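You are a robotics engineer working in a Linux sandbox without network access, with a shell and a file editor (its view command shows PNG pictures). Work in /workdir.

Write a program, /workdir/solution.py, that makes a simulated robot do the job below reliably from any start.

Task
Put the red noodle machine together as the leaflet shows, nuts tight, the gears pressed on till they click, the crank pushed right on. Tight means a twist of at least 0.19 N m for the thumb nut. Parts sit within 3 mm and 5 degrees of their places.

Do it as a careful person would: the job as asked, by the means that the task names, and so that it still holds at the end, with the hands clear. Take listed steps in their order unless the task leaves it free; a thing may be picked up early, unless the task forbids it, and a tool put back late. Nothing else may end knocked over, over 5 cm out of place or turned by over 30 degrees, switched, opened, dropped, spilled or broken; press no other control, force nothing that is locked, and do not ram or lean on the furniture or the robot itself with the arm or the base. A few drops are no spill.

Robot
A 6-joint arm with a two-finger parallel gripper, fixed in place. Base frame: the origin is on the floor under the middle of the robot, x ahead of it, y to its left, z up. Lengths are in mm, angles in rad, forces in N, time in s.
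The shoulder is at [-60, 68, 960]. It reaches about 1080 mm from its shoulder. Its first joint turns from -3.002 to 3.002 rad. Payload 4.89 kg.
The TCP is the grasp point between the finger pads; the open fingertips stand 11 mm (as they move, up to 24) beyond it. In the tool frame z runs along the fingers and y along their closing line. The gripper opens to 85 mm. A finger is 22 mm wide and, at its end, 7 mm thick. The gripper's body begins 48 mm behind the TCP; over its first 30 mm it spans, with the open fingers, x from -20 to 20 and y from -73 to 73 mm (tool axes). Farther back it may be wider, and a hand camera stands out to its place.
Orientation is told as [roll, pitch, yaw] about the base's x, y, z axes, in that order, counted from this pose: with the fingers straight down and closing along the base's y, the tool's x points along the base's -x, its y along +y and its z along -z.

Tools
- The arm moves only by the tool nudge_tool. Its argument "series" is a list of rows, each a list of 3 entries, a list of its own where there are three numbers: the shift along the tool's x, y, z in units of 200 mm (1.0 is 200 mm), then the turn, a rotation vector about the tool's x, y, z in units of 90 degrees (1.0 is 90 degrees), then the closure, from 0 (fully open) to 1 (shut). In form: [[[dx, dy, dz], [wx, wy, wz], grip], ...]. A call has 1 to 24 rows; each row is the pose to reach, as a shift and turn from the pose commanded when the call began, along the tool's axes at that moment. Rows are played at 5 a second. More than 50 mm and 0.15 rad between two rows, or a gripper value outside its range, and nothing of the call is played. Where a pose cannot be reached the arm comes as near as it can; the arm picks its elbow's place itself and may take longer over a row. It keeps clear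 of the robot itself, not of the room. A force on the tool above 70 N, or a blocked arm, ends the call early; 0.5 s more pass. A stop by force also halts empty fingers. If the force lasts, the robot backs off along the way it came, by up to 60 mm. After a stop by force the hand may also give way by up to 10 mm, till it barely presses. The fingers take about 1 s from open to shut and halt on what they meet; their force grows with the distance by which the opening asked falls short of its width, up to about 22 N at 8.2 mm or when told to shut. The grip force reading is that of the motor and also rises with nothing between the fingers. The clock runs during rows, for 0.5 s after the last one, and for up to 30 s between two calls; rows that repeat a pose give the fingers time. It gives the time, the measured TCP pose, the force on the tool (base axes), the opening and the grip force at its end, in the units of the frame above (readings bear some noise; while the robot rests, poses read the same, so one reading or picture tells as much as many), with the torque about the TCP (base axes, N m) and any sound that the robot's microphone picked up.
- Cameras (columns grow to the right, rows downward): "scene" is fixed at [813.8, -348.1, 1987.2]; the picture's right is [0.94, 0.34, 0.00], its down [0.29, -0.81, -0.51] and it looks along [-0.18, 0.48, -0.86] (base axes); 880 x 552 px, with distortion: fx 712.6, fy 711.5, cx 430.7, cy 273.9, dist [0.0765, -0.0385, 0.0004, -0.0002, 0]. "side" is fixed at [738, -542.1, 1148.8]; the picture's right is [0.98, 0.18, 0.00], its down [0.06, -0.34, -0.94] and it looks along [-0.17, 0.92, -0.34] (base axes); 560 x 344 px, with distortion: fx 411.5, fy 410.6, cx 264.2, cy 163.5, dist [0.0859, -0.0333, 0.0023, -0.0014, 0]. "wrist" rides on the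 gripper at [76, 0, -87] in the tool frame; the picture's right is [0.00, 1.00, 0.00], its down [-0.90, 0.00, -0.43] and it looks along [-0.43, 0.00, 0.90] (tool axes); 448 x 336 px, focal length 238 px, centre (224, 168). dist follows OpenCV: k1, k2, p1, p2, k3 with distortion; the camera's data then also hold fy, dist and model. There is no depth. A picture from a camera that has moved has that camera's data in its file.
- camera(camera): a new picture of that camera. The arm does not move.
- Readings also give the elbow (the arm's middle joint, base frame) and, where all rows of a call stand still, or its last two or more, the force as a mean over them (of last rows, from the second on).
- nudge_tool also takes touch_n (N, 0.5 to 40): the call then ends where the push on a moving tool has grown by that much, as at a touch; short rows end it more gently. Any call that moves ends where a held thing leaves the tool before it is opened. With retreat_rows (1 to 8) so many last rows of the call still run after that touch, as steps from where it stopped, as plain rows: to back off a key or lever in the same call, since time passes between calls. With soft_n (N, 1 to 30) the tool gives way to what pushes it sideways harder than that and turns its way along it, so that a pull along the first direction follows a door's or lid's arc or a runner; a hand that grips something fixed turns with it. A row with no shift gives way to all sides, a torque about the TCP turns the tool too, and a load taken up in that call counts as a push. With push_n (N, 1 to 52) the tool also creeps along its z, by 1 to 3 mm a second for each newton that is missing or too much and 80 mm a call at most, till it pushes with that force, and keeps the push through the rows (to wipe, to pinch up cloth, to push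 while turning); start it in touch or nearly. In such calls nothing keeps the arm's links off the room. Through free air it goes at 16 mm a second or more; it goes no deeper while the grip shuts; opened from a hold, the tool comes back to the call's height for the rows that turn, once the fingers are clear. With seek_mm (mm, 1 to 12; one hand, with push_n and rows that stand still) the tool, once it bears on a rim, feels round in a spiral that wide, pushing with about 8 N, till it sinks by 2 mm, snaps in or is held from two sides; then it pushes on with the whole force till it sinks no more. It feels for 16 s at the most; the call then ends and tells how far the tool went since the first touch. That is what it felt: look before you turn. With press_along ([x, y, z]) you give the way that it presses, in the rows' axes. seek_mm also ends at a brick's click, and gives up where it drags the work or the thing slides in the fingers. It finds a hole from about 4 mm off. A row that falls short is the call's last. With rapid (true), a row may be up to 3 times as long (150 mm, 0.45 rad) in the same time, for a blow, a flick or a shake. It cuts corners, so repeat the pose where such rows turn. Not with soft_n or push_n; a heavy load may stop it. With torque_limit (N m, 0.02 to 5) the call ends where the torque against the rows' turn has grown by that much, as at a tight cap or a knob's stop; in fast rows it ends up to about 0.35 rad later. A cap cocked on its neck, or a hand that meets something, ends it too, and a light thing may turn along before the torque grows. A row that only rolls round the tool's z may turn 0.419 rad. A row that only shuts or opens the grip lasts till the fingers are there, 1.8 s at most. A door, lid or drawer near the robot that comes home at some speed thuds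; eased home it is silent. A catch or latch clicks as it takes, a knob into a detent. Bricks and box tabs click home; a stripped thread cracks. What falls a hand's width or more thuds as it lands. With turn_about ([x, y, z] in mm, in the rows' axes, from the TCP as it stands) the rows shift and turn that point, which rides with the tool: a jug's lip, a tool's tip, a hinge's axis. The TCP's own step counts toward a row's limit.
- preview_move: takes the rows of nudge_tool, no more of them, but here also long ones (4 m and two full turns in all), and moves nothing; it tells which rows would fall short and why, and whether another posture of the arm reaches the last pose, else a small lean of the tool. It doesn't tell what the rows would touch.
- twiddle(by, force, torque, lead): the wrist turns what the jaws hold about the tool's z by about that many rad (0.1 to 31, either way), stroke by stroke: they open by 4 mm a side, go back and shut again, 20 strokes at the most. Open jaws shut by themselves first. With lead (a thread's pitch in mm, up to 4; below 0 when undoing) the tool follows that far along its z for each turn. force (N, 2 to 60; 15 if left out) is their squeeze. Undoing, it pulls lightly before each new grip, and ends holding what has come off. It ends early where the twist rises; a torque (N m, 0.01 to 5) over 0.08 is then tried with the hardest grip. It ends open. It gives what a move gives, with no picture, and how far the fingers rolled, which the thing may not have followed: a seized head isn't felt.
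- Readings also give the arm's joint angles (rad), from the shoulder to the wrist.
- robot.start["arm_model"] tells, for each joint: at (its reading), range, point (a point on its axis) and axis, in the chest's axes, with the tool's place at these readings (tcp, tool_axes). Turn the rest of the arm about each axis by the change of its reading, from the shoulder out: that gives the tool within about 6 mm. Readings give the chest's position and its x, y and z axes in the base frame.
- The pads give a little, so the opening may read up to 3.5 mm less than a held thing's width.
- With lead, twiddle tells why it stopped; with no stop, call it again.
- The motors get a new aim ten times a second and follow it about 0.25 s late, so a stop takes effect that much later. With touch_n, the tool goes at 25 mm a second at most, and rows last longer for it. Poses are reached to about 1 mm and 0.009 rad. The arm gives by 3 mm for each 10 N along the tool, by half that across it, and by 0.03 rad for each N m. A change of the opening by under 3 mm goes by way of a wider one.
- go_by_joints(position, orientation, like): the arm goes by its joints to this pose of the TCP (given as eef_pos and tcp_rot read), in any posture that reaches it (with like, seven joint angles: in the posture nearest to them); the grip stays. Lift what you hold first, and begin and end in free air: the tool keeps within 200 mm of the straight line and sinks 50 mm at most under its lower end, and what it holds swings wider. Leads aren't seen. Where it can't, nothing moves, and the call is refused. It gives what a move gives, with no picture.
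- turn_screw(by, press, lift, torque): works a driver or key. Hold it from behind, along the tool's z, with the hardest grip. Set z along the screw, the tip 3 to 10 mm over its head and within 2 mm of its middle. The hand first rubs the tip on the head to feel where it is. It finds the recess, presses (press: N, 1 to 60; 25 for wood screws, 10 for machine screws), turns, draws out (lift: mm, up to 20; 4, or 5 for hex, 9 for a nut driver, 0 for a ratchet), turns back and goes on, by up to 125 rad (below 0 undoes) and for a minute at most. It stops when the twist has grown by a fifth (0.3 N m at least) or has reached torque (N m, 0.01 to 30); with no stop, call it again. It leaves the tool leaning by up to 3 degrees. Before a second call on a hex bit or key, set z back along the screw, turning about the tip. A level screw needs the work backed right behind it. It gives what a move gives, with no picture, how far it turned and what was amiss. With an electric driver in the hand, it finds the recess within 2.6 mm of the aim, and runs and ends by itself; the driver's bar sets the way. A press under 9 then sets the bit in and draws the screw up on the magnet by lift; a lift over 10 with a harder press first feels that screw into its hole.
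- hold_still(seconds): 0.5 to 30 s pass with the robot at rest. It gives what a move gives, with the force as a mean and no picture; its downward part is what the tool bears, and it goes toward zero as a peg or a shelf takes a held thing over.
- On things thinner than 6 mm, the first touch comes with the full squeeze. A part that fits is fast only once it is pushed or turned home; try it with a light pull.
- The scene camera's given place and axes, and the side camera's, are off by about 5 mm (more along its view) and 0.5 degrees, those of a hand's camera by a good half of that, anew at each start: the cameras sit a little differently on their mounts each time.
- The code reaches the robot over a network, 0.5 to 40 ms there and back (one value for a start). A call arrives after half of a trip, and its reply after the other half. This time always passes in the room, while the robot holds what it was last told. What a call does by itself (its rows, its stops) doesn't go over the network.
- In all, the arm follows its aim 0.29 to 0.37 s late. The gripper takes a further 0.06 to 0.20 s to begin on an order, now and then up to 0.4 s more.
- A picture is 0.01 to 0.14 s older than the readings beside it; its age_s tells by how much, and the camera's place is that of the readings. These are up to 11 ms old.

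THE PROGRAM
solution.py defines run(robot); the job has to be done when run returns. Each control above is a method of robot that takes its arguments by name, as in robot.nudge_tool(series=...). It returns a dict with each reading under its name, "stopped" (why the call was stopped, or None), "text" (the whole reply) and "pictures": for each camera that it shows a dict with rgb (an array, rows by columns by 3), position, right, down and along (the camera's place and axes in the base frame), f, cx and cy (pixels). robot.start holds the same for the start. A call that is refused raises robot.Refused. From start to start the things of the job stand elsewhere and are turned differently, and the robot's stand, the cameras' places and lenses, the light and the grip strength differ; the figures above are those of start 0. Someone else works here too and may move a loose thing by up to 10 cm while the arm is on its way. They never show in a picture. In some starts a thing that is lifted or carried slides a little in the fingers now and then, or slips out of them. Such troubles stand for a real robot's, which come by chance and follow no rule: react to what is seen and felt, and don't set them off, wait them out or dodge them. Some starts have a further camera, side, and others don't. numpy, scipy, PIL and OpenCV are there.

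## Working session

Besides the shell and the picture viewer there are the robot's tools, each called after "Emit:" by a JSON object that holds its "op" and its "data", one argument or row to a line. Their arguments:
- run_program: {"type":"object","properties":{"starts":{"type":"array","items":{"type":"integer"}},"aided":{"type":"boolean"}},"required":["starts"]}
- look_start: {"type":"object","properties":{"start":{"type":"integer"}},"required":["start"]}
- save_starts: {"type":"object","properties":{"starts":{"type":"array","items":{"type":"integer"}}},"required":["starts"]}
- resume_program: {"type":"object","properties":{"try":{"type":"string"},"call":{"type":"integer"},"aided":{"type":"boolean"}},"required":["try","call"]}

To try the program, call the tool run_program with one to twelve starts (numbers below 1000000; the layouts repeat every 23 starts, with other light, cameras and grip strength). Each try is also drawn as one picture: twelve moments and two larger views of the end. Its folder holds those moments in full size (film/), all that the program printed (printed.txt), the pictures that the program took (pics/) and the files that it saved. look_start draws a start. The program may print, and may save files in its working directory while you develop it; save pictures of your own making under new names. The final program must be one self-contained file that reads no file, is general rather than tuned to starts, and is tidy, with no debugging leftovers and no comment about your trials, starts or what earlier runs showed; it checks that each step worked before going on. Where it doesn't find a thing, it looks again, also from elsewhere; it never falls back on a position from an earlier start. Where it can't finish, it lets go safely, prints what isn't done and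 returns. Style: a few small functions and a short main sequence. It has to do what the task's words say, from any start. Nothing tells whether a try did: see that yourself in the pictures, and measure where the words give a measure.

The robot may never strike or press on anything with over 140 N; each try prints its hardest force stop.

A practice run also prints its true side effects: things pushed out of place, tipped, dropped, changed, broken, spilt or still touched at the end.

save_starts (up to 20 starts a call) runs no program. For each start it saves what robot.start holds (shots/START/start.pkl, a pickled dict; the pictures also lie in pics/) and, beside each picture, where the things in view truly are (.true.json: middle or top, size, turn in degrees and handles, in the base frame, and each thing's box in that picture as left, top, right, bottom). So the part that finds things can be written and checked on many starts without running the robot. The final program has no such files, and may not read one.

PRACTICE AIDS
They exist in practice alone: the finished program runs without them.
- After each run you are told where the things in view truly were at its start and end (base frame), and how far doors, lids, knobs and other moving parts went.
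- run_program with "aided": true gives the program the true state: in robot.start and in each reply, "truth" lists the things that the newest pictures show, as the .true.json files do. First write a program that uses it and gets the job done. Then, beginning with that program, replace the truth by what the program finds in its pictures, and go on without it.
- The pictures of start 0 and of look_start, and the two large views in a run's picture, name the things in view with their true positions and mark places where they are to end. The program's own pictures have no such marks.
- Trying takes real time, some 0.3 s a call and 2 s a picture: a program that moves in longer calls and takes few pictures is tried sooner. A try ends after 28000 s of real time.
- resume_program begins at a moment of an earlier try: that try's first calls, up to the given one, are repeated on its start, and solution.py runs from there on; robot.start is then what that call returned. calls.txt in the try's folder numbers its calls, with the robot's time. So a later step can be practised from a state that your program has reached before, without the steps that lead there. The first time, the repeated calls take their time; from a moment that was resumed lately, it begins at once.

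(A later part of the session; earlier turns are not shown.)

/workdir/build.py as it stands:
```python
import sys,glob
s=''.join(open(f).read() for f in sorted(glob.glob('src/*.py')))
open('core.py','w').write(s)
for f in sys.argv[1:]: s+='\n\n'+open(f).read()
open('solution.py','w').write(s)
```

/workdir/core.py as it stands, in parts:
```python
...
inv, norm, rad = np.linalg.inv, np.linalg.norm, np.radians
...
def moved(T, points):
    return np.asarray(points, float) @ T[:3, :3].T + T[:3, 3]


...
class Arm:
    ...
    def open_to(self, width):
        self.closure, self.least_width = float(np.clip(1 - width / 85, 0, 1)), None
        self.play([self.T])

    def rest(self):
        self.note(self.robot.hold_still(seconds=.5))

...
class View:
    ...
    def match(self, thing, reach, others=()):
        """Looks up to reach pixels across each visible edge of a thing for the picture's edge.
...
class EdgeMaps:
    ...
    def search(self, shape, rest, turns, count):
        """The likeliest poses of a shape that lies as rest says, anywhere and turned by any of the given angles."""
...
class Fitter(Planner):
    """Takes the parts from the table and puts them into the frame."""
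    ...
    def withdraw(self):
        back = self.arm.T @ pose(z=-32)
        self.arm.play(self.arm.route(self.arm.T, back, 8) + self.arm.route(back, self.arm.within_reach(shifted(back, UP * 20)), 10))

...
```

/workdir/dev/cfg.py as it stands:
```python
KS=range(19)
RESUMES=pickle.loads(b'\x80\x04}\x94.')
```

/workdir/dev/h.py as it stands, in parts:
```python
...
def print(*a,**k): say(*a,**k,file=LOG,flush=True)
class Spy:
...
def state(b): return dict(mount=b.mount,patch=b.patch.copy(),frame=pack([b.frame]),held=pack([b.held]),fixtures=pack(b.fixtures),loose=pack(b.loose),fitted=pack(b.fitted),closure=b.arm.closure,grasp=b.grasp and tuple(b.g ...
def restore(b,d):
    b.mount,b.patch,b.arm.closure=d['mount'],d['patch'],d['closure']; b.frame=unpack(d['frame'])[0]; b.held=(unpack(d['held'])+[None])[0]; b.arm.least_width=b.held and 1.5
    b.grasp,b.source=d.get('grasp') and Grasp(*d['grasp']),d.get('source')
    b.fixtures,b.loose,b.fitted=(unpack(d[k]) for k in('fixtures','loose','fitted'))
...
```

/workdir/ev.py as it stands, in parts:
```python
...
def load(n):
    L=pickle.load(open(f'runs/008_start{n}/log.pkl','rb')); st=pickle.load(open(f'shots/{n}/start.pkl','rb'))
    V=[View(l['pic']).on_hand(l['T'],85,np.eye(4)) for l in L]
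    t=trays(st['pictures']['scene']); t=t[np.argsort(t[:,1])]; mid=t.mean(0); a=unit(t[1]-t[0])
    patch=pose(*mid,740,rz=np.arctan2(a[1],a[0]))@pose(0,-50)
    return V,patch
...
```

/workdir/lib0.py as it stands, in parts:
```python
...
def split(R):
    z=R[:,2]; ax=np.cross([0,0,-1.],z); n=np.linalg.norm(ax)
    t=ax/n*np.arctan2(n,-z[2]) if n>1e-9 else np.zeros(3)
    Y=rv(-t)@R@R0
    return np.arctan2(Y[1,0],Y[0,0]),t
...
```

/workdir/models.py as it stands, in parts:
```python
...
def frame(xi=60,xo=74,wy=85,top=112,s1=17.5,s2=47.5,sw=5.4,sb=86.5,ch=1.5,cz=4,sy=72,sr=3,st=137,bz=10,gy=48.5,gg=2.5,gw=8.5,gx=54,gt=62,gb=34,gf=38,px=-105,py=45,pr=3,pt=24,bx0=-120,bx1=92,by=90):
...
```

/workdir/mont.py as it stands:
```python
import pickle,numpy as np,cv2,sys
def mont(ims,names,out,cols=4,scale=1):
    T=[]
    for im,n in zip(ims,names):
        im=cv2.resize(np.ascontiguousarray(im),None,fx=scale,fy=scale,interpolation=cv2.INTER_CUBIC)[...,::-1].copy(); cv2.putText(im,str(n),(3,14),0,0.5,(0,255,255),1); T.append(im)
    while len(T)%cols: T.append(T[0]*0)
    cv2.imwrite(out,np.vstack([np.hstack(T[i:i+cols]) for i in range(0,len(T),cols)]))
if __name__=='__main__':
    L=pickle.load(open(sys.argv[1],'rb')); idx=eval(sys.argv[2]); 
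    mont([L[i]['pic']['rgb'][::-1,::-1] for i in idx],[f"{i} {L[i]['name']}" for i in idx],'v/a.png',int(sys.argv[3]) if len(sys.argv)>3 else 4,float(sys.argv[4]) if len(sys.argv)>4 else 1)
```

```bash
cd /workdir && cat src/c_arm.py; cat dev/h.py dev/x1.py mk.py lb.py
```

```text
# ---------------------------------------------------------------- the arm

DOWN = pose(ry=np.pi)                # the tool at zero roll, pitch and yaw
CAMERA = pose(76.3, 0, -86.7) @ pose(ry=-.4457) @ pose(rz=np.pi / 2)
HOUSING = Shape('wrist joint', [rod(2, 65, -65, 65)], gap=10)


def tip_reach(width):
    """How far the fingertips stand beyond the TCP at an opening."""
    return np.sqrt(57.5 ** 2 - (width / 2 - 5.5) ** 2) - 33.2


def fingers(width):
    """The two fingers and the palm as solids in the tool frame."""
    tip, w = tip_reach(width), width / 2
    outlines = [(11, [(w, tip), (w + 7, tip), (w + 7.5, tip - 38), (w, tip - 38)]),
                (9, [(w + 7, tip - 6.5), (w + 12, tip - 6.5), (w + 14.5, tip - 11), (w + 15, tip - 38), (w + 7, tip - 38)]),
                (19, [(w + 2, tip - 38), (w + 15, tip - 33), (w + 32, tip - 48), (w + 34, -55), (10, -55)]),
                (20, [(0, -48), (40, -48), (40, -60), (0, -60)])]
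    return [prism(0, np.array(outline) * (m, 1), -half, half) for half, outline in outlines for m in BOTH]


@lru_cache(None)
def hand_shape(width):
    """Fingers, body, wrist and camera in the tool frame."""
    return Shape('hand', fingers(width) + [box(-20, 20, -66, 66, -90, -55), rod(2, 44, -260, -78), box(50, 98, -22, 22, -112, -76)], gap=4)


def tilt_of(T):
    return np.arccos(np.clip(-T[2, 2], -1, 1))


def lean_and_yaw(T):
    """Splits a tool's orientation into a lean from the vertical and a turn about the vertical."""
    axis = np.cross(-UP, T[:3, 2])
    lean = unit(axis) * np.arctan2(norm(axis), -T[2, 2])
    return lean, yaw_of(pose(0, 0, 0, *-lean) @ T @ DOWN)


def tool_at(point, yaw, lean=(0, 0, 0)):
    return pose(*point, *lean) @ pose(rz=yaw) @ DOWN


class Arm:
    """Moves the tool and keeps the latest readings."""
    JOINTS = [0, 1, 3, 4, 5, 6]

    def __init__(self, robot):
        self.robot, self.closure, self.least_width, self.heard = robot, 0., None, ''
        self.note(robot.start)
        model, chest = robot.start['arm_model'], np.array(robot.start['chest position'])
        self.home, self.limits, self.pivots, self.axes = (
            np.array(model[k])[self.JOINTS] for k in ('at', 'range', 'point', 'axis'))
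        self.pivots = self.pivots + chest
        self.home_tool = pose(*(model['tcp'] + chest))
        self.home_tool[:3, :3] = np.transpose(model['tool_axes'])

    def note(self, reply):
        self.reply, self.width = reply, reply['width']
        self.heard += str(reply.get('heard', ''))
        self.T = pose(*reply['eef_pos'], *Rotation.from_euler('xyz', reply['tcp_rot']).as_rotvec()) @ DOWN
        if self.least_width and self.width < self.least_width:
            self.least_width = None
            raise Trouble('the part slipped out of the fingers')
        return reply

    def links(self, q):
        """The tool's pose, and a point on each joint's axis with its direction, at these joint angles."""
        link, pivots, axes = np.eye(4), [], []
        for pivot, axis, angle in zip(self.pivots, self.axes, q - self.home):
            pivots.append(moved(link, pivot))
            axes.append(link[:3, :3] @ axis)
            turn = pose(0, 0, 0, *axis * angle)
            turn[:3, 3] = pivot - moved(turn, pivot)
            link = link @ turn
        return link @ self.home_tool, np.array(pivots), np.array(axes)

    def joints_for(self, T):
        """Joint angles that reach T with the elbow up and some travel to spare, or None."""
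        out = T[:2, 3] - self.pivots[0, :2]
        swing = np.arctan2(out[1], out[0]) - np.arcsin(min(1, 134 / norm(out)))
        q = np.array([swing, .5, 1.4, 1.9, np.pi / 2, wrap(swing - lean_and_yaw(T)[1])])
        for _ in range(20):
            tool, pivots, axes = self.links(q)
            error = np.r_[(T - tool)[:3, 3] / 300, turn_of(T @ inv(tool))]
            if abs(error).max() < 1e-3:
                q[5] = wrap(q[5])
                inside = np.all(abs(q - self.limits.mean(1)) < np.diff(self.limits)[:, 0] / 2 - .06)
                return q if inside and q[2] > .25 and .35 < q[4] < 2.8 else None
            J = np.vstack([np.cross(axes, tool[:3, 3] - pivots).T / 300, axes.T])
            step = np.linalg.solve(J.T @ J + 1e-4 * np.eye(6), J.T @ error)
            q += step * min(1, .4 / abs(step).max())
        return None

    def wrist_joints(self, T):
        """The housings of the wrist's joints, which come low where the tool leans far."""
        q = self.joints_for(T) if tilt_of(T) > .9 else None
        return [] if q is None else [Thing(HOUSING, pose(*at)) for at in (*self.links(q)[1][3:5], moved(T, (0, 0, -242)))]

    def reaches(self, *poses):
        return all(self.joints_for(T) is not None for T in poses)

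    def play(self, path, **options):
        """Runs through the poses; returns why it stopped early, or None."""
        origin = self.T
        for k in range(0, len(path), 24):
            steps = [inv(origin) @ T for T in path[k:k + 24]]
            rows = [[(S[:3, 3] / 200).tolist(), (turn_of(S) / (np.pi / 2)).tolist(), self.closure] for S in steps]
            if self.note(self.robot.nudge_tool(series=rows, **options))['stopped']:
                return self.reply['stopped']
            origin = path[k:k + 24][-1]
        return None

    def within_reach(self, T):
        """T, drawn toward the robot if it is too far out."""
        for back in range(0, 400, 15):
            near = shifted(T, -back * unit(T[:3, 3] * (1, 1, 0))) @ pose(rz=back / 2000)
            if self.reaches(near):
                return near
        return T

    def route(self, start, goal, step=40.):
        """Poses along a straight line; the wrist turns the way round that its range allows."""
        (lean0, yaw0), (lean1, yaw1) = lean_and_yaw(start), lean_and_yaw(goal)
        shift, turn = (goal - start)[:3, 3], wrap(yaw1 - yaw0)
        if abs(turn) > .1 or norm(shift) > 60:
            a, b = self.joints_for(start), self.joints_for(goal)
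            if a is not None and b is not None:
                about = (b[0] - b[5]) - (a[0] - a[5])
                turn = about + wrap(turn - about)
        count = int(max(norm(shift) / step, (abs(turn) + norm(lean1 - lean0)) / .13)) + 1
        return [tool_at(start[:3, 3] + shift * t, yaw0 + turn * t, lean0 + (lean1 - lean0) * t) for t in np.arange(1, count + 1) / count]

    def line(self, goal, step=40., **options):
        return self.play(self.route(self.T, goal, step), **options)

    def press(self, way, force, rows=8, **options):
        """Creeps along a way until the tool pushes with that force."""
        return self.play([self.T] * rows, push_n=force, press_along=(way @ self.T[:3, :3]).tolist(), **options)

    def open_to(self, width):
        self.closure, self.least_width = float(np.clip(1 - width / 85, 0, 1)), None
        self.play([self.T])

    def rest(self):
        self.note(self.robot.hold_still(seconds=.5))

    def picture(self):
        return self.robot.camera(camera='wrist')['pictures']['wrist']


import pickle,os,time,re
np.set_printoptions(precision=2,suppress=True,linewidth=170)
SH={k:v for k,v in globals().items() if isinstance(v,Shape)}; NM={v:k for k,v in SH.items()}
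CALLS=[0]; VIEWS=open('views.pkl','wb')
FULL=open('full.txt','w'); KEYS=set()
LOG=open('log.txt','w'); say=print
def print(*a,**k): say(*a,**k,file=LOG,flush=True)
class Spy:
    def __init__(s,r,R=None):
        s.r=r; s.start=r.start; s.Refused=r.Refused
        if R: s.start={**r.start,**r.hold_still(seconds=.5)}; R['call']+=1
    def __getattr__(s,k):
        def f(**a):
            CALLS[0]+=1; rep=getattr(s.r,k)(**a)
            if k!='camera':
                FULL.write(f'#{CALLS[0]} {k} '+str({x:y for x,y in a.items() if x!='series'})+'\n'+rep['text']+'\n'+str([x for x in rep if x not in KEYS])+'\n'); KEYS.update(rep)
                extra=[l for l in rep['text'].split('\n') if l.split(':')[0] not in('time_s','eef_pos','tcp_rot','force','ft_torque','width','grip_force','joint angles','elbow','chest position','chest axes','truth')]
                extra=re.sub(r'joints allow[^]]*]|; the commanded pose now lies.*got|the force on the tool changed by as much as was asked','',' '.join(extra))
                if rep.get("stopped") or k not in("nudge_tool","hold_still") or any(w in extra for w in('heard','short','seek','felt')): print(f'   #{CALLS[0]} {k}',{x:y for x,y in a.items() if x not in('series','press_along')},'F',np.array(rep['force']),'w',rep['width'],'|',extra[:400])
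            return rep
        return f
def pack(ts): return [(NM[t.shape],t.T) for t in ts if t]
def unpack(l): return [Thing(SH[k],T) for k,T in l]
def state(b): return dict(mount=b.mount,patch=b.patch.copy(),frame=pack([b.frame]),held=pack([b.held]),fixtures=pack(b.fixtures),loose=pack(b.loose),fitted=pack(b.fitted),closure=b.arm.closure,grasp=b.grasp and tuple(b.grasp),source=b.source)
def restore(b,d):
    b.mount,b.patch,b.arm.closure=d['mount'],d['patch'],d['closure']; b.frame=unpack(d['frame'])[0]; b.held=(unpack(d['held'])+[None])[0]; b.arm.least_width=b.held and 1.5
    b.grasp,b.source=d.get('grasp') and Grasp(*d['grasp']),d.get('source')
    b.fixtures,b.loose,b.fitted=(unpack(d[k]) for k in('fixtures','loose','fitted'))
SAVED={}
def mark(b,tag):
    SAVED[tag]=dict(state(b),call=CALLS[0]); pickle.dump(SAVED,open('state.pkl','wb')); print(f'== {tag} call {CALLS[0]} cpu {time.process_time():.0f}')
def d6(T): return np.r_[T[:3,3],np.degrees(turn_of(T))]
_look=Bench.look
def look(b):
    b.arm.rest(); pic=b.arm.picture(); v=View(pic).on_hand(b.arm.T,b.arm.width,b.mount)
    pickle.dump(dict(call=CALLS[0],pic=pic,T=b.arm.T,width=b.arm.width,state=state(b) if b.frame else None),VIEWS); VIEWS.flush(); return v
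Bench.look=look
_fit=fit; LAST=[None]
def fit(*a,**k): LAST[0]=_fit(*a,**k); return LAST[0]
def dump(): say('cpu',round(time.process_time()))
def wrapm(name,before,after):
    f=getattr(Bench,name)
    def g(b,*a,**k):
        x=before(b,*a); r=f(b,*a,**k); after(b,x,*a); return r
    setattr(Bench,name,g)
def off(b,seat): return (d6(inv(b.frame.T)@b.arm.T@b.held.T@inv(placed(seat,np.zeros(3))))-np.r_[seat[:3,3],0,0,0]).round(1)
def run(robot):
    R=RESUMES[min(RESUMES,key=lambda t:abs(t-robot.start.get('time_s',0)))] if RESUMES else None
    b=Fitter(Spy(robot,R))
    try:
        if R: restore(b,R); CALLS[0]=R['call']
        else: b.survey(); mark(b,0)
        for k in KS:
            b.mount_part(*STEPS[k]); mark(b,k+1)
    except Trouble as t: print('TROUBLE',t); say('TROUBLE',t,len(b.fitted))
    finally: dump()
    b.stand_clear()
"""python3 mk.py dev/x.py 'KS' [run tag]...: builds a dev solution, optionally resuming from marked states"""
import sys,pickle,subprocess
R={}
for run,t in zip(sys.argv[3::2],sys.argv[4::2]):
    S=pickle.load(open(f'runs/{run}/state.pkl','rb')); d=S[int(t) if t.isdigit() else t]
    tm=[float(l.split()[1]) for l in open(f'runs/{run}/calls.txt') if l.split()[0]==str(d['call'])][0]; R[tm]=d; print(run,'call',d['call'],tm)
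open('dev/cfg.py','w').write(f'KS={sys.argv[2]}\nRESUMES=pickle.loads({pickle.dumps(R)!r})\n')
subprocess.run(['python3','build.py','dev/h.py','dev/cfg.py']+sys.argv[1].split(','))
"""load a bench from a run's marked state"""
from sv import *
import core
core.print=lambda *a,**k:None
np.set_printoptions(precision=1,suppress=True,linewidth=170)
def d6(T): return np.r_[T[:3,3],np.degrees(turn_of(T))]
core.d6=d6; core.CALLS=[0]
class R: pass
def lb(run,tag):
    n=int(run.split('start')[1]); r=R(); r.start=pickle.load(open(f'shots/{n%23}/start.pkl','rb'))
    b=Fitter(r); d=pickle.load(open(f'runs/{run}/state.pkl','rb'))[tag] if not isinstance(tag,dict) else tag
    b.mount,b.patch=d['mount'],d['patch']; b.frame=unpack(d['frame'])[0]; b.held=(unpack(d['held'])+[None])[0]
    b.fixtures,b.loose,b.fitted=(unpack(d[k]) for k in('fixtures','loose','fitted')); b.grasp=d.get('grasp') and Grasp(*d['grasp'])
    return b
def rep(b,tool,w):
    h=Thing(hand_shape(round(w)),tool)
    return [int(b.arm.reaches(T)) for T in (tool,tool@pose(z=-45),shifted(tool,UP*35))],[(t.shape.name,round(float(h.gap(t,3)),1)) for t in b.things if h.gap(t,3)<3],round(float(h.bottom-b.table),1)
```

```bash
cd /workdir && cat src/e_vision.py src/a_geom.py
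```

```text
# ---------------------------------------------------------------- seeing

CELL, PAD = 2., 135                  # the search maps: mm per cell, cells of margin


def some(items, count):
    return items[np.unique(np.linspace(0, len(items) - 1, count).astype(int))]


class View:
    """A picture with its camera's place; free marks the pixels that may be used."""

    def __init__(self, picture):
        axes = Rotation.from_matrix(np.transpose([picture[k] for k in ('right', 'down', 'along')]))
        self.T = pose(*picture['position'], *axes.as_rotvec())
        self.K = np.array([[picture['f'], 0, picture['cx'] - .5], [0, picture.get('fy', picture['f']), picture['cy'] - .5], [0, 0, 1]])
        rgb = cv2.undistort(picture['rgb'], self.K, np.array(picture['dist'])) if 'dist' in picture else picture['rgb']
        self.image = cv2.GaussianBlur(rgb.astype('f4'), (0, 0), .6)
        self.free = np.zeros(rgb.shape[:2], 'u1')
        self.free[3:-3, 3:-3] = 1

    def on_hand(self, tool, width, mount):
        """Seats the view on the hand, and masks the fingers out."""
        self.nominal = placed(self.T, moved(tool, CAMERA[:3, 3]))
        self.T, self.tool = self.nominal @ mount, tool
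        for solid in fingers(width):
            hull = cv2.convexHull(self.project(moved(tool, solid.reshape(-1, 3))).round().astype('i4'))
            cv2.fillConvexPoly(self.free, hull, 0)
            cv2.polylines(self.free, [hull], True, 0, 5)
        return self

    def project(self, points):
        h = moved(inv(self.T), points) @ self.K.T
        return h[..., :2] / np.maximum(h[..., 2:], 1)

    def shows(self, points, others=()):
        """Which points lie in the picture, clear of the fingers and of the other things."""
        u, v = np.clip(self.project(points).round(), 0, np.array(self.free.shape[::-1]) - 1).astype(int).T
        shown = self.free[v, u] > 0
        for other in others:
            back = inv(other.T)
            shown[shown] = ~other.shape.hides(moved(back, self.T[:3, 3]), moved(back, points[shown]))
        return shown

    def match(self, thing, reach, others=()):
        """Looks up to reach pixels across each visible edge of a thing for the picture's edge.

        Gives the offsets, the edges' strengths, the points, and the pixels that each point crosses per mm of its travel.
        """
        i = thing.shape.visible(moved(inv(thing.T), self.T[:3, 3]))
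        i = i[self.shows(moved(thing.T, thing.shape.points[i]), others)]
        points = moved(thing.T, thing.shape.points[i])
        if not len(i):
            return np.zeros(0), np.zeros(0), points, points
        at = self.project(points)
        along = unit(self.project(points + .1 * thing.shape.along[i] @ thing.T[:3, :3].T) - at)
        across, steps = along[:, ::-1] * (1, -1), np.arange(-reach - 1, reach + 1.01, .5)
        strips = [cv2.remap(self.image, ((at + k * along)[:, None] + steps[:, None] * across[:, None]).astype('f4'),
                            None, cv2.INTER_CUBIC, borderMode=cv2.BORDER_REPLICATE) for k in (-1, 0, 1)]
        profile = sum(strips) / 3
        slope, askew = norm(profile[:, 2:] - profile[:, :-2], axis=2), norm(strips[2] - strips[0], axis=2)[:, 2:-2] / 2
        before, here, after, steps = slope[:, :-2], slope[:, 1:-1], slope[:, 2:], steps[2:-2]
        merit = ((here >= before) & (here > after)) * np.sqrt(here) * np.exp(-(steps / (reach + .5)) ** 2)
        best = np.arange(len(i)), merit.argmax(1)
        bend = np.minimum((before - 2 * here + after)[best], -1e-6)
        offset = steps[best[1]] + np.clip((before - after)[best] / bend / 4, -.5, .5)
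        strength = np.clip((here[best] - 2) / 12, 0, 1) * (merit[best] > 0) * np.exp(-(askew[best] / (.35 * here[best] + 1)) ** 2)
        seen = moved(inv(self.T), points)
        rates = np.c_[across, -np.sum(across * seen[:, :2], 1) / seen[:, 2]] * self.K[0, 0] / seen[:, 2:]
        return offset, strength, points, rates @ self.T[:3, :3].T


def rates_about(T, points, rates):
    """Pixels crossed per shift along, and per turn about, the axes of T."""
    rates = rates @ T[:3, :3]
    return np.c_[rates, np.cross(moved(inv(T), points), rates)]


def fit(thing, views, spread, others=(), reaches=(5, 3, 2, 1.5, 1.5), pivot=None, mount_spread=(0,) * 6):
    """A copy of the thing whose edges match the views; spread says how far it may give along and about the pivot's axes.

    With mount_spread the camera's seat on the hand is fitted as well, and the views are corrected.
    """
    pivot = pose(*thing.centre) if pivot is None else pivot
    spread, total = np.r_[spread, mount_spread], np.zeros(12)
    others = [t for t in others if any(t.may_hide(thing, view.T[:3, 3]) for view in views)]
    for reach in reaches:
        matches = [view.match(thing, reach, others) for view in views]
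        offset, strength, points, rates = (np.concatenate(v) for v in zip(*matches))
        by_mount = np.vstack([-rates_about(view.T, *m[2:]) for view, m in zip(views, matches)])
        slopes, step = np.c_[rates_about(pivot, points, rates), by_mount] * spread, np.zeros(12)
        for _ in range(5):
            weighted = slopes.T * strength / (1 + ((offset - slopes @ step) * 4 / reach) ** 2)
            step = np.linalg.solve(weighted @ slopes + np.eye(12), weighted @ offset - total)
        total += step
        thing = thing.carried(pivot @ pose(*(step * spread)[:6]) @ inv(pivot))
        for view in views:
            view.T = view.T @ pose(*(step * spread)[6:])
    hits, shares = np.sqrt(strength) * np.exp(-((offset - slopes @ step) / .7) ** 2), unit(rates @ thing.T[:3, :3]) ** 2
    by_axis = (hits @ shares + 5 * hits.sum() / (len(hits) + 10)) / (shares.sum(0) + 5)
    thing.support, thing.evidence = np.prod(by_axis) ** (1 / 3), np.sum(hits - .3)
    return thing


def has_colour(rgb, colour):
    r, g, b = np.moveaxis(rgb, -1, 0) + 3
    return {'red': (r > 1.5 * g) & (r > 1.5 * b), 'blue': (b > 1.7 * r) & (b > 1.2 * g), 'brass': (g > 1.45 * b) & (g > .68 * r),
            'black': (g < 80) & (b < 1.45 * r) & (r < 1.4 * g), 'steel': (g > 70) & (b < 1.25 * r) & (g < 1.6 * b), None: g > 0}[colour]


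def colours_of(thing, views, others=()):
    inner = moved(thing.T, thing.shape.inner)
    return np.vstack([v.image[tuple(v.project(inner[v.shows(inner, others)]).round().astype(int).T[::-1])] for v in views])


class EdgeMaps:
    """The edges that several views agree on, over level planes above a patch of the table.

    An edge is a complex number with twice its angle, so that clutter cancels out.
    """

    def __init__(self, views, patch, half):
        self.views, self.levels = views, {}
        self.size = tuple(int(h * 2 / CELL) for h in half)
        self.corner = patch @ pose(-half[0], -half[1])

    def mean(self, height, measure):
        """A measure of the pictures, laid onto the plane at a height and averaged over the views."""
        total, count = 0, .5
        for view in self.views:
            P = (inv(view.T) @ shifted(self.corner, UP * height))[:3]
            P = np.c_[P[:, :2] * CELL, P[:, 3]]
            image, free = (cv2.warpPerspective(a, view.K @ P, self.size, flags=cv2.INTER_LINEAR | cv2.WARP_INVERSE_MAP)
                           for a in (view.image, view.free.astype('f4')))
            y, x = np.ogrid[:self.size[1], :self.size[0]]
            depth = ((P[2, 0] * x + P[2, 1] * y + P[2, 2]) / (view.T[2, 3] - self.corner[2, 3])).astype('f4')
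            weight = cv2.erode(free, None) * np.clip(1.8 - depth, .02, 1) * (depth > 0)
            total, count = total + weight * measure(image), count + weight
        return total / count

    @staticmethod
    def edges(image):
        image = np.sqrt(image + 10)
        edge = ((cv2.Sobel(image, -1, 0, 1, ksize=1) - 1j * cv2.Sobel(image, -1, 1, 0, ksize=1)) ** 2).sum(2)
        return edge / (abs(edge) + cv2.GaussianBlur(abs(edge), (0, 0), 1.5) + .15)

    def level(self, height):
        if height not in self.levels:
            edges = np.pad(self.mean(height, self.edges), PAD)
            self.levels[height] = edges.real.astype('f4'), edges.imag.astype('f4')
        return self.levels[height]

    def room(self):
        """For each cell, how far it is to anything but plain table or tray."""
        busy = cv2.GaussianBlur(self.mean(2, lambda image: abs(self.edges(image))), (0, 0), 1.5)
        seen = self.mean(2, lambda image: 1)
        plain = np.pad(((busy < .2 * seen) & (seen > .4))[1:-1, 1:-1], 1)
        return cv2.distanceTransform(plain.astype('u1'), cv2.DIST_L2, 3) * CELL

    def stamp(self, planes, points, shares):
        """For each cell, the weighted sum of padded planes at points around it."""
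        (w, h), total = self.size, np.zeros(self.size[::-1], 'f4')
        for plane, (x, y), share in zip(planes, (points[:, :2] / CELL).round().astype(int) + PAD, shares):
            cv2.scaleAdd(plane[y:y + h, x:x + w], share, total, total)
        return total

    def search(self, shape, rest, turns, count):
        """The likeliest poses of a shape that lies as rest says, anywhere and turned by any of the given angles."""
        i = shape.visible(moved(inv(rest), moved(rest, shape.centre) + (3, 5, 2000)))
        i = some(i[abs(shape.along[i] @ rest[2, :3]) < .3], 90)
        points, inner = moved(rest, shape.points[i]), moved(rest, some(shape.inner, 23))
        double = (shape.along[i] @ (rest[0, :3] + 1j * rest[1, :3])) ** 2
        weights = 1 / np.sqrt((abs(double - double[:, None]) < 1).sum(1))
        planes = [plane for z in points[:, 2] for plane in self.level(5 * round(z / 5))]
        if shape.colour:
            tint = np.pad(self.mean(inner[:, 2].mean(), lambda image: has_colour(image, shape.colour)), PAD).astype('f4')
        best, which = np.full(self.size[::-1], -1.), np.zeros(self.size[::-1])
        for turn in turns:
            shares = (double * np.exp(2j * turn) * weights / weights.sum()).view(float)
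            score = self.stamp(planes, moved(pose(rz=turn), points).repeat(2, 0), shares)
            if shape.colour:
                share = self.stamp([tint] * len(inner), moved(pose(rz=turn), inner), [1 / len(inner)] * len(inner))
                score = share + score if shape.colour == 'black' else score * (np.minimum(share, .6) + .1)
            which[score > best] = turn
            best = np.maximum(best, score)
        found = []
        for _ in range(count):
            y, x = np.unravel_index(best.argmax(), best.shape)
            found.append(Thing(shape, self.corner @ pose(x * CELL, y * CELL, rz=which[y, x]) @ rest))
            cv2.circle(best, (int(x), int(y)), int(4 + (shape.radius / 40) ** 2), -1, -1)
        return found


def nearest_views(thing, views, count):
    points = moved(thing.T, thing.shape.points[::7])
    merit = [view.shows(points).mean() / norm(thing.centre - view.T[:3, 3]) for view in views]
    return [views[i] for i in np.argsort(merit)[::-1][:count]]


def measure(thing, views, others, spread=(6, 6, 3, .04, .04, .15), reaches=(5, 3, 2, 1.5, 1.5)):
    """Fits a resting thing, and lowers its support if its colour is wrong."""
    views = nearest_views(thing, views, 4)
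    thing = fit(thing, views, spread, others, reaches)
    right = has_colour(colours_of(thing, views, others), thing.shape.colour)
    thing.support *= min(1, 1.25 * right.sum() / (len(right) + 1))
    return thing


def settle(part, views, others, table):
    """Measures a part from close by; it is taken to lie level, on a tray or beside it, unless a lean fits clearly better."""
    reaches = (8, 5, 3, 2, 1.5)
    free = measure(part, views, others, (4, 4, 2, .02, .02, .03), reaches)
    free.evidence = .92 * free.evidence - 3
    tries = [free]
    for rest, floor in itertools.product(HANDLING[part.shape].rests, (table, table - TRAY_FLOOR)):
        up = part.T[:3, :3] @ rest[2, :3]
        if up[2] > .9:
            level = placed(pose(0, 0, 0, *np.cross(up, UP)) @ part.T, np.r_[part.T[:2, 3], floor + rest[2, 3]])
            tries.append(measure(Thing(part.shape, level), views, others, (4, 4, .1, .001, .001, .03), reaches))
    return max(tries, key=lambda t: t.evidence)


def best_way_round(thing, views, others, **options):
    """Tries a thing that looks much the same when turned about."""
    ways = 8 if thing.shape is GEAR else 2
    twins = [placed(pose(rz=2 * np.pi * k / ways) @ thing.T, thing.T[:3, 3]) for k in range(ways)]
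    return max((measure(Thing(thing.shape, T), views, others, **options) for T in twins), key=lambda t: t.evidence)


def find(shape, rests, maps, others, count, turns=np.arange(120) * np.pi / 60, least=.2):
    """Up to count things of a shape on the maps' patch, the surest first, none of them inside another thing."""
    guesses = [g for rest in rests for g in maps.search(shape, rest, turns, 12 + 3 * count)]
    tries = [measure(g, maps.views, others, reaches=(5, 2.5, 1.5)) for g in guesses if not any(g.overlaps(t, 5) for t in others)]
    tries = [best_way_round(t, maps.views, others) for t in sorted(tries, key=lambda t: -t.support)[:3 + 2 * count]]
    found = []
    for thing in sorted(tries, key=lambda t: -t.support):
        if thing.support > least and not any(thing.overlaps(t, 1.5) for t in others + found):
            found.append(thing)
    return found[:count]


def name_rollers(rollers, views):
    """The two yellowest rollers are ribbed; of the others, the one with a long shaft is the drive roller."""
    def yellowness(roller):
        r, _, b = np.median(colours_of(roller, nearest_views(roller, views, 4)), 0) + 3
        return r / b
    rollers = sorted(rollers, key=yellowness)
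    long = [best_way_round(Thing(DRIVE, r.T), views, []) for r in rollers[:2]]
    k = int(np.argmax([a.evidence - b.evidence for a, b in zip(long, rollers)]))
    return [long[k], rollers[1 - k]] + [Thing(RIBBED, r.T) for r in rollers[2:]]


"""Puts the noodle machine together, step by step as its leaflet shows.

Every part has a small solid model. The hand camera finds a part by matching the model's edges, measures it
again in the fingers, and the arm then feels it into its place. Poses are 4x4 matrices; mm, rad, N.
"""
import itertools
from collections import namedtuple
from functools import lru_cache

import cv2
import numpy as np
from scipy.spatial.transform import Rotation

inv, norm, rad = np.linalg.inv, np.linalg.norm, np.radians
UP = np.array([0., 0., 1.])


class Trouble(Exception):
    """A step that could not be done."""


# ---------------------------------------------------------------- poses and solids

def pose(x=0., y=0., z=0., rx=0., ry=0., rz=0.):
    """A shift and a rotation vector as a matrix."""
    T = np.eye(4)
    T[:3, :3], T[:3, 3] = cv2.Rodrigues(np.array([rx, ry, rz], float))[0], (x, y, z)
    return T


def turn_of(T):
    return Rotation.from_matrix(T[:3, :3]).as_rotvec()


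def yaw_of(T):
    return np.arctan2(T[1, 0], T[0, 0])


def moved(T, points):
    return np.asarray(points, float) @ T[:3, :3].T + T[:3, 3]


def shifted(T, by):
    return pose(*by) @ T


def placed(T, at):
    """The orientation of T at another point."""
    return shifted(T, at - T[:3, 3])


def unit(v):
    return v / np.maximum(norm(v, axis=-1, keepdims=True), 1e-9)


def wrap(angle):
    return (angle + np.pi) % (2 * np.pi) - np.pi


def prism(axis, outline, start, end):
    return np.array([np.insert(np.array(outline, float), axis, c, axis=1) for c in (start, end)])


def box(x0, x1, y0, y1, z0, z1):
    return prism(2, [(x0, y0), (x1, y0), (x1, y1), (x0, y1)], z0, z1)


def rod(axis, radius, start, end, centre=(0, 0)):
    a = np.arange(20) * np.pi / 10
    return prism(axis, np.c_[np.cos(a), np.sin(a)] * radius + centre, start, end)


def faces(solid):
    """Outward normals and offsets of a prism's sides and of its two ends."""
    a, b = solid
    cap = np.cross(a[1] - a[0], a[2] - a[1])
    normals = unit(np.vstack([np.cross(np.roll(a, -1, 0) - a, b - a), cap, cap]))
    on = np.vstack([a, a[0], b[0]])
    normals *= np.sign(np.sum(normals * (on - solid.mean((0, 1))), 1))[:, None]
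    return normals, np.sum(normals * on, 1)


def edge_samples(solid, gap, hole):
    """Rows of (point, direction, normal, other normal) along a prism's edges; a hole has only its two rims."""
    normals, n = faces(solid)[0], solid.shape[1]
    for i in range(n):
        j = (i + 1) % n
        lines = [(solid[0, i], solid[0, j], n), (solid[1, i], solid[1, j], n + 1), (solid[0, i], solid[1, i], (i - 1) % n)]
        for a, b, other in lines[:2 if hole else 3]:
            count = int(norm(b - a) / gap + .6) or int(n > 8 and i % 2 == 0)
            for t in (np.arange(count) + .5) / max(count, 1):
                yield a + t * (b - a), unit(b - a), normals[other if hole else i], normals[other]


class Shape:
    """A union of convex prisms, with points along its edges, and points inside its first prism to judge its colour by."""

    def __init__(self, name, solids, holes=(), colour=None, gap=2.):
        self.name, self.colour = name, colour
        self.planes = [faces(s) for s in solids]
        self.corners = np.vstack([s.reshape(-1, 3) for s in solids])
        self.centre = (self.corners.min(0) + self.corners.max(0)) / 2
        self.radius = norm(self.corners - self.centre, axis=1).max()
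        bulk = np.array([np.ptp(s.reshape(-1, 3), axis=0).prod() for s in solids])
        self.inner = np.vstack([s.mean((0, 1)) * (1 - k) + s.reshape(-1, 3) * k
                                for s, b in zip(solids, bulk) if abs(b - bulk[0]) < 1 for k in (.4, .7)])
        rows = [r for s in solids for r in edge_samples(s, gap, False)]
        rims = [r for s in holes for r in edge_samples(s, gap, True)]
        p, t, n1, n2 = np.array(rows + rims).transpose(1, 0, 2)
        rim, sharp = np.arange(len(p)) >= len(rows), np.sum(n1 * n2, 1) < .85
        filled = sum(1 * (self.distance(p + .05 * (a * n1 + b * n2)) < 0) for a, b in ((1, 1), (1, -1), (-1, 1)))
        real = rim | np.where(sharp, filled % 2 == 0, self.distance(p + .05 * n1) > 0)
        self.points, self.along, self.n1, self.n2, self.sharp = (v[real] for v in (p, t, n1, n2, sharp | rim))

    def distance(self, points):
        """About how far each point is outside the shape; negative inside."""
        return np.min([(points @ n.T - d).max(1) for n, d in self.planes], 0)

    def hides(self, eye, points):
        hidden = np.zeros(len(points), bool)
        for n, d in self.planes:
            slope = (eye - points) @ n.T
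            t = (d - .15 - points @ n.T) / np.where(abs(slope) < 1e-9, 1e-9, slope)
            hidden |= np.where(slope < 0, t, 0).max(1) < np.where(slope >= 0, t, 1).min(1)
        return hidden

    def visible(self, eye):
        a, b = (np.sum((eye - self.points) * n, 1) > 0 for n in (self.n1, self.n2))
        i = np.flatnonzero((a ^ b) | (self.sharp & a & b))
        return i[~self.hides(eye, self.points[i])]


class Thing:
    """A shape at a pose in the base frame."""

    def __init__(self, shape, T):
        self.shape, self.T, self.support, self.evidence = shape, T, 0., 0.

    @property
    def centre(self):
        return moved(self.T, self.shape.centre)

    @property
    def bottom(self):
        return moved(self.T, self.shape.corners)[:, 2].min()

    def carried(self, T):
        return Thing(self.shape, T @ self.T)

    def distance(self, points):
        return self.shape.distance(moved(inv(self.T), points))

    def gap(self, other, far):
        """About how far the two things are apart, up to far; negative where they overlap."""
        gap = far
        if norm(self.centre - other.centre) > self.shape.radius + other.shape.radius + far:
            return gap
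        for a, b in ((self, other), (other, self)):
            points = moved(inv(a.T) @ b.T, b.shape.points)
            near = points[np.all((points > a.shape.corners.min(0) - far) & (points < a.shape.corners.max(0) + far), 1)]
            gap = min(gap, a.shape.distance(near).min(initial=far))
        return gap

    def overlaps(self, other, depth):
        return self.gap(other, 0) < -depth or other.distance(moved(self.T, self.shape.inner)).min() < 1 - depth / 2

    def may_hide(self, other, eye):
        ray, to = other.centre - eye, self.centre - eye
        return norm(to - ray * np.clip(to @ ray / (ray @ ray), 0, 1)) < self.shape.radius + other.shape.radius
```

```bash
cd /workdir && cat sv.py z.py ed.py; tail -32 runs/017_start34/log.txt | cut -c1-220; echo; grep -n "guard" runs/017_start45/log.txt | head -20 | cut -c1-200
```

```text
"""python3 sv.py run 'calls' [cols] [scale] [overlay 0/1] [crop x0,y0,x1,y1]: views of a run with the state drawn in"""
from ev import *
import core
from mont import mont
SH={k:v for k,v in vars(core).items() if isinstance(v,Shape)}
def unpack(l): return [Thing(SH[k],T) for k,T in l]
def getviews(run):
    f=open(f'runs/{run}/views.pkl','rb'); L=[]; out=[]
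    while f.peek(1):
        x=pickle.load(f); L+=x if isinstance(x,list) else [x]
    for l in L:
        s=l['state']; v=View(l['pic']).on_hand(l['T'],l['width'],s['mount'] if s else np.eye(4)); v.call=l['call']; v.s=s; v.width=l['width']
        if s:
            v.frame=unpack(s['frame'])[0]; v.held=[t.carried(l['T']) for t in unpack(s['held'])]; v.fitted=[t.carried(v.frame.T) for t in unpack(s['fitted'])]; v.loose=unpack(s['loose']); v.fixtures=unpack(s['fixtures'])
        out.append(v)
    return out
if __name__=='__main__':
    a=sys.argv+[None]*5; V=getviews(a[1]); calls=eval(a[2]); sc=float(a[4] or 1); ims=[]; N=[]
    for c in calls:
        v=min(V,key=lambda v:abs(v.call-c)); o=a[5] or '1'
        im=draw(v,[] if o=='0' or not v.s else v.held if o=='h' else v.held+[v.frame]+v.fitted+v.loose,sc)
        if a[6]: x0,y0,x1,y1=(int(k*sc) for k in eval(a[6])); im=im[y0:y1,x0:x1]
        ims.append(im[::-1,::-1]); N.append(v.call)
    mont(ims,N,'v/a.png',int(a[3] or 3),1)
"""python3 z.py run 'list of (call,x0,y0,x1,y1)' scale cols: raw and overlay crops side by side"""
from sv import *
a=sys.argv; V=getviews(a[1]); sc=float(a[3]); ims=[];N=[]
for c,x0,y0,x1,y1 in eval(a[2]):
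    v=min(V,key=lambda v:abs(v.call-c))
    for th in ([],v.held+[v.frame]+v.fitted+v.loose):
        im=draw(v,th,sc)[::-1,::-1][int(y0*sc):int(y1*sc),int(x0*sc):int(x1*sc)]
        ims.append(im);N.append(v.call)
mont(ims,N,'v/a.png',int(a[4]),1)
def sub(p,*pairs):
    p='/workdir/'+p; s=open(p).read()
    for a,b in zip(pairs[::2],pairs[1::2]):
        assert a in s,(p,a); s=s.replace(a,b)
    open(p,'w').write(s)
def between(p,a,b,new):
    p='/workdir/'+p; s=open(p).read(); i=s.index(a); j=s.index(b,i) if b else len(s); open(p,'w').write(s[:i]+new+s[j:])
  pushed [ 0.1  0.9 -0.9  0.1 -0.  -0. ] [0.1, 0.6, 5.9] [0.1, 0.04, 0.0]
  inspect 1 [-0.1  0.8 -0.8] 0.63
== 18 call 791 cpu 84
   confirm crank [-0.8  1.5 -0.5] z 13.1 0.58 0.62 [0.1 0.  0. ]
  take crank tilt 1 cost 0.04 (20, 34)
   confirm crank [0.1 0.  0.1] z 14.0 0.56 0.69 [ 0.1 -0.1  0. ]
   #808 held [-0.1 -0.1 -0.1 -0.  -0.   0.1] 21 [-0.5 -0.1  0.2 -0.  -0.3  0.1] 28 w20.2
== 18h call 808 cpu 85
   #812 held [-0.1  0.  -0.1 -0.   0.   0. ] 18 [-0.2  0.  -0.1 -0.   0.   0. ] 25 w20.2
      frame [-0.4  0.  -0.2] 0.31
   #815 held [-0.   0.  -0.  -0.   0.   0.1] 21 [-0.4  0.   0.2 -0.  -0.1  0.1] 22 w20.2
  at crank [ 8.   0.2  0.2 -0.1  0.1  0.1] tilt 29 short 10
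  pushed [ 8.   0.2  0.2 -0.1  0.1  0.1] [1.0, 0.0, -1.1] [0.0, 0.05, 0.01]
  home 4 [-4.   0.3 -0.6] [ 4.7 -0.1  0.1] 
  home 8 [-4.1  0.6 -0.5] [ 8.2  0.6 -0.7] 
  home 14 [-4.3  1.1 -0.1] [13.9 -0.   0.1] 
  home 18 [-4.5  1.5 -0.2] [17.9 -0.7  0.8] 
  inspect 1 [-2.   1.2 -1. ] 0.19
      frame [-0.1  0.7 -0.4] 0.67
  inspect 4 [-1.1  2.6 -0.2] 0.20
the crank is not in its seat; trying again
   confirm crank [-3.  -6.6  0.9] z 9.2 0.05 0.09 [-2.7 -2.8 -0. ]
the crank is not where it was; trying again
   confirm crank [-1.4 -4.4  1.5] z 11.9 0.14 0.11 [ 1.  -0.1  0. ]
the crank is not where it was; trying again
   confirm crank [ 2.8 -1.6  6.7] z 14.0 0.04 0.04 [ 0.2 -0.4 -0. ]
the crank is not where it was; trying again
   confirm crank [-0.7 -2.5 -0.7] z 6.2 0.04 0.06 [-0.1 -0.1  0. ]
the crank is not where it was; trying again
   confirm crank [ 1.5 -1.6 -0.6] z 7.7 0.04 0.05 [-0.5  0.5 -0. ]
the crank is not where it was; trying again
TROUBLE the crank could not be put in

238:  MOVE guard [999. 356. 739.  -0.  -2. 155.] [ 139.  656.  740.   -0.   -0. -132.]
239:   confirm guard [-0.3 -0.6  0.7] z -0.1 0.65 0.70 [-0.1  0.  -0. ]
240:  take guard tilt 24 cost 1.18 (20.5, 34.5)
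241:   confirm guard [-0.1 -0.1  0. ] z -0.1 0.68 0.79 [-0.1 -0.1  0. ]
242:the fingers did not close on the guard; trying again
243:  MOVE guard [998. 354. 739.  -0.  -0. 155.] [ 139.  656.  740.   -0.   -0. -132.]
244:   confirm guard [0.4 0.8 0. ] z -0.0 0.66 0.72 [-0.1 -0.  -0. ]
245:  take guard tilt 24 cost 1.18 (20.5, 34.5)
246:   confirm guard [-0.2 -0.1 -0. ] z -0.0 0.67 0.81 [-0.2 -0.1  0. ]
247:the fingers did not close on the guard; trying again
248:  MOVE guard [998. 355. 740.  -0.  -0. 154.] [ 139.  656.  740.   -0.   -0. -132.]
249:   confirm guard [0.5 1.  0. ] z -0.0 0.65 0.71 [-0.1  0.  -0. ]
250:  take guard tilt 24 cost 1.33 (20.5, 34.5)
251:   confirm guard [-0.1 -0.2  0. ] z -0.0 0.66 0.77 [ 0.  -0.2  0. ]
252:the fingers did not close on the guard; trying again
253:  MOVE guard [999. 356. 740.  -0.  -0. 153.] [ 139.  656.  740.   -0.   -0. -132.]
254:   confirm guard [ 0.3  1.  -0. ] z -0.0 0.67 0.69 [ 0.2 -0.1 -0. ]
255:  take guard tilt 24 cost 1.33 (20.5, 34.5)
256:   confirm guard [-0.2 -0.2  0.5] z 0.5 0.65 0.73 [-0.3 -0.2  0. ]
257:the fingers did not close on the guard; trying again
```

```bash
cd /workdir && python3 - <<'E'
import pickle,re
S=pickle.load(open('runs/017_start45/state.pkl','rb')); c=S[16]['call']; print(c)
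t=open('runs/017_start45/full.txt').read().split('\n#')
for x in t:
    m=re.match(r'#?(\d+)',x); n=int(m.group(1))
    if c+20<n<c+75:
        w=re.search(r'width: (\S+)',x).group(1); g=re.search(r'grip_force: (\S+)',x).group(1); f=re.search(r'force: (\[.*\])',x).group(1)
        if float(w)<36 and float(g)>3: print(n,w,g,f)
E
python3 z.py 017_start34 "[(815,100,120,348,336)]" 2.5 2; grep -n "^#81[5-9]\|^#82[0-9]" -A8 runs/017_start34/full.txt | grep -v "joint\|elbow\|chest\|tcp_rot" | cut -c1-120 | sed 's/^[0-9]*[-:]//' | tr '\n' ' ' | sed 's/#/\n#/g'
```

```text
692
749 23.4 40.6 [-0.2, 0.3, 0.6]

#816 nudge_tool {} time_s: 1908.6 eef_pos: [452.2, -726.1, 849.8] force: [-0.2, 0.4, -0.6] ft_torque: [-0.02, 0.04, 0.01] width: 20.2 grip_force: 23.7 - 
#817 nudge_tool {} time_s: 1909.6 eef_pos: [448.5, -724.8, 851.1] force: [-0.2, -0.5, -0.1] ft_torque: [-0.03, 0.06, 0.0] width: 20.2 grip_force: 23.9 - 
#818 nudge_tool {'touch_n': 5} time_s: 1912.0 eef_pos: [433.7, -715.9, 850.6] force: [1.0, 0.0, -1.1] ft_torque: [0.0, 0.05, 0.01] width: 20.2 grip_force: 23.6 - 
#819 nudge_tool {} time_s: 1913.2 eef_pos: [433.4, -715.9, 850.5] force: [-0.2, -0.4, -0.3] mean force: [0.04, 0.11, -0.09] ft_torque: [-0.01, 0.02, 0.03] width: 25.2 grip_force: 0.1 - 
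#820 nudge_tool {} time_s: 1915.2 eef_pos: [440.9, -701.5, 898.2] force: [1.1, 1.1, -0.1] ft_torque: [-0.02, 0.02, 0.02] width: 25.2 grip_force: 0.0 - 
#821 nudge_tool {} time_s: 1916.6 eef_pos: [440.9, -701.5, 898.2] force: [0.3, 0.1, 0.6] mean force: [0.0, 0.11, 0.05] ft_torque: [-0.02, -0.02, -0.01] width: 0.1 grip_force: 18.6 - 
#822 nudge_tool {} time_s: 1918.4 eef_pos: [465.8, -743.6, 898.1] force: [-0.3, -0.4, 1.0] ft_torque: [0.0, 0.0, 0.02] width: 0.1 grip_force: 18.4 - 
#823 nudge_tool {'touch_n': 5} time_s: 1921.0 eef_pos: [466.8, -746.3, 851.3] force: [-0.5, -0.3, -0.6] ft_torque: [0.05, 0.05, 0.0] width: 0.1 grip_force: 18.3 - 
#824 nudge_tool {'touch_n': 4} time_s: 1924.0 eef_pos: [446.6, -733.7, 851.6] force: [-0.5, 0.2, 0.0] ft_torque: [-0.02, -0.03, -0.03] width: 0.1 grip_force: 18.4 - 
#825 nudge_tool {'push_n': 4, 'press_along': [0.999982326275906, 0.005799374434693943, 0.0013093479268226622]} time_s: 1926.7 eef_pos: [445.2, -732.6, 851.5] force: [4.1, -2.4, 0.1] mean force: [3.25, -1.52, -0.11] ft_torque: [-0.01, -0.06, -0.02] width: 0.1 grip_force: 13.8 - 
#826 nudge_tool {'push_n': 8, 'press_along': [0.9999795174003876, 0.005807374287402042, -0.002690573093914665]} time_s: 1929.3 eef_pos: [445.3, -732.3, 851.6] force: [7.5, -3.4, -0.7] mean force: [6.79, -3.49, -0.19] ft_torque: [-0.06, -0.13, -0.01] width: 0.1 grip_force: 14.4 - 
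#827 nudge_tool {'push_n': 14, 'press_along': [0.9999533073747179, 0.007813321652114923, -0.0056863938593253276]} time_s: 1931.9 eef_pos: [445.4, -731.7, 852.0] force: [12.2, -6.7, 0.1] mean force: [11.91, -6.63, -0.06] ft_torque: [-0.1, -0.24, -0.02] width: 0.1 grip_force: 13.9 - 
#828 nudge_tool {'push_n': 18, 'press_along': [0.9999122980576108, 0.007801933245340075, -0.010701683549001424]} time_s: 1934.5 eef_pos: [445.4, -731.3, 851.9] force: [15.4, -9.2, 0.8] mean force: [15.59, -8.43, 0.01] ft_torque: [-0.15, -0.32, 0.03] width: 0.1 grip_force: 14.2 - 
#829 nudge_tool {} time_s: 1935.7 eef_pos: [449.1, -734.4, 852.5] force: [-0.1, 0.4, -0.7] ft_torque: [-0.04, 0.0, -0.03] width: 0.1 grip_force: 18.3 
```

View /workdir/v/a.png

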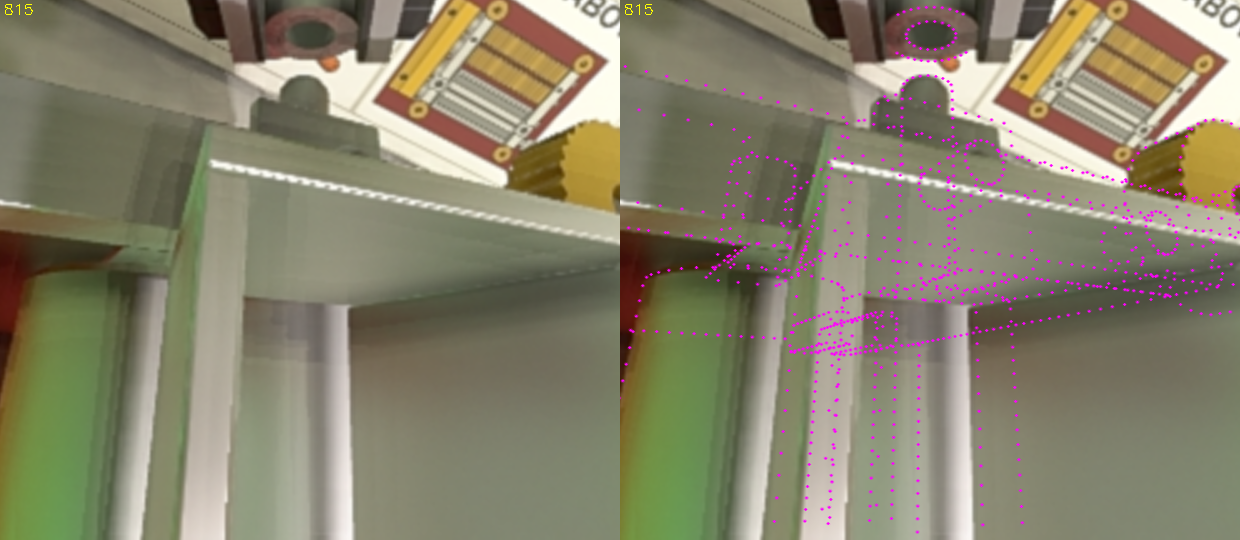

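```bash
cd /workdir && grep -h "at crank" -A6 runs/017_start{23,31,40}/log.txt | cut -c1-150; cat > dev/x4.py <<'E'
def tr(b,tag):
    for cam in ('wrist','scene'):
        r=b.robot.r.camera(camera=cam)
        t=[t for t in r.get('truth',[]) if 'crank' in str(t)]
        if t: break
    if t:
        t=t[0]; at=[v for k,v in t.items() if k in('middle','top','centre','center','position')]
        say(tag,b.arm.reply['time_s'],moved(inv(b.frame.T),at[0]).round(1) if at else t)
    else: say(tag,'none')
def run(robot):
    R=RESUMES[min(RESUMES,key=lambda t:abs(t-robot.start.get('time_s',0)))]
    b=Fitter(Spy(robot,R)); restore(b,R)
    tr(b,'held'); b.arm.open_to(25.2); tr(b,'open')
    for k in range(4): b.arm.rest(); tr(b,k)
    b.held=None; b.withdraw(); tr(b,'withdrawn')
    for k in range(4): b.arm.rest(); tr(b,k)
E
python3 mk.py dev/x4.py "[]" 017_start34 18h; python3 -c "
import json;d=json.load(open('/workdir/shots/11/pics/000_scene.true.json'));print([t for t in (d if isinstance(d,list) else d['things']) if 'crank' in str(t)])"
```

```text
  at crank [ 7.9  0.2 -0.6 -0.5  0.1  0. ] tilt 30 short 10
  pushed [ 7.9  0.2 -0.6 -0.5  0.1  0. ] [-0.8, 0.5, 0.1] [0.01, 0.04, 0.03]
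   #834 nudge_tool {'touch_n': 4} F [-0.9 -1.5 -0.2] w 0.0 |  stopped in row 11: 
  home 4 [-0.3 -0.2  0.2] [4.8 0.5 0. ] 
  home 8 [-0.4 -0.1  0.2] [ 7.9 -0.6  3.7] 
  home 14 [-0.5 -0.1  0.3] [13.9  0.   3.9] 
  home 18 [-0.6 -0.2  0.3] [17.8  1.   5.8] 
--
  at crank [ 9.4 -0.2  0.5 -0.1  0.3 -0.2] tilt 30 short 10
  pushed [ 9.4 -0.2  0.5 -0.1  0.3 -0.2] [0.3, 0.7, 1.8] [-0.03, -0.02, 0.01]
   #818 nudge_tool {'touch_n': 4} F [0.9 0.6 0. ] w 0.2 |  stopped in row 12: 
  home 4 [0.2 0.9 0.2] [3.9 0.5 2.6] 
  home 8 [0.1 1.4 0.3] [8.4 1.1 2.7] 
  home 14 [-0.1  1.4  0.5] [14.   0.6  2.3] 
  home 18 [-0.3  1.7  0.6] [18.3 -0.3  2.1] 
--
  at crank [10.3 -0.7  0.9  0.1  0.   0.2] tilt 30 short 10
  pushed [10.3 -0.7  0.9  0.1  0.   0.2] [-0.7, -0.2, -2.6] [0.07, -0.01, -0.05]
  home 4 [-4.6  1.  -0.1] [ 3.6  0.6 -0. ] 
  home 8 [-4.7  1.1 -0.1] [7.7 0.3 1. ] 
  home 14 [-4.8  1.  -0. ] [12.5  0.3  0. ] 
  home 18 [-5.  1. -0.] [18.3  0.5 -0.8] 
  inspect 1 [-1.3  0.4 -0.5] 0.07
017_start34 call 808 1897.3
[{'name': 'crank', 'centre': [163.0, -941.0, 754.0], 'size': [78.0, 20.0, 70.0], 'yaw': -45.0, 'tilt': 90, 'foot_top_z': [744.0, 764.0], 'box': [596, 391, 656, 421]}]
```

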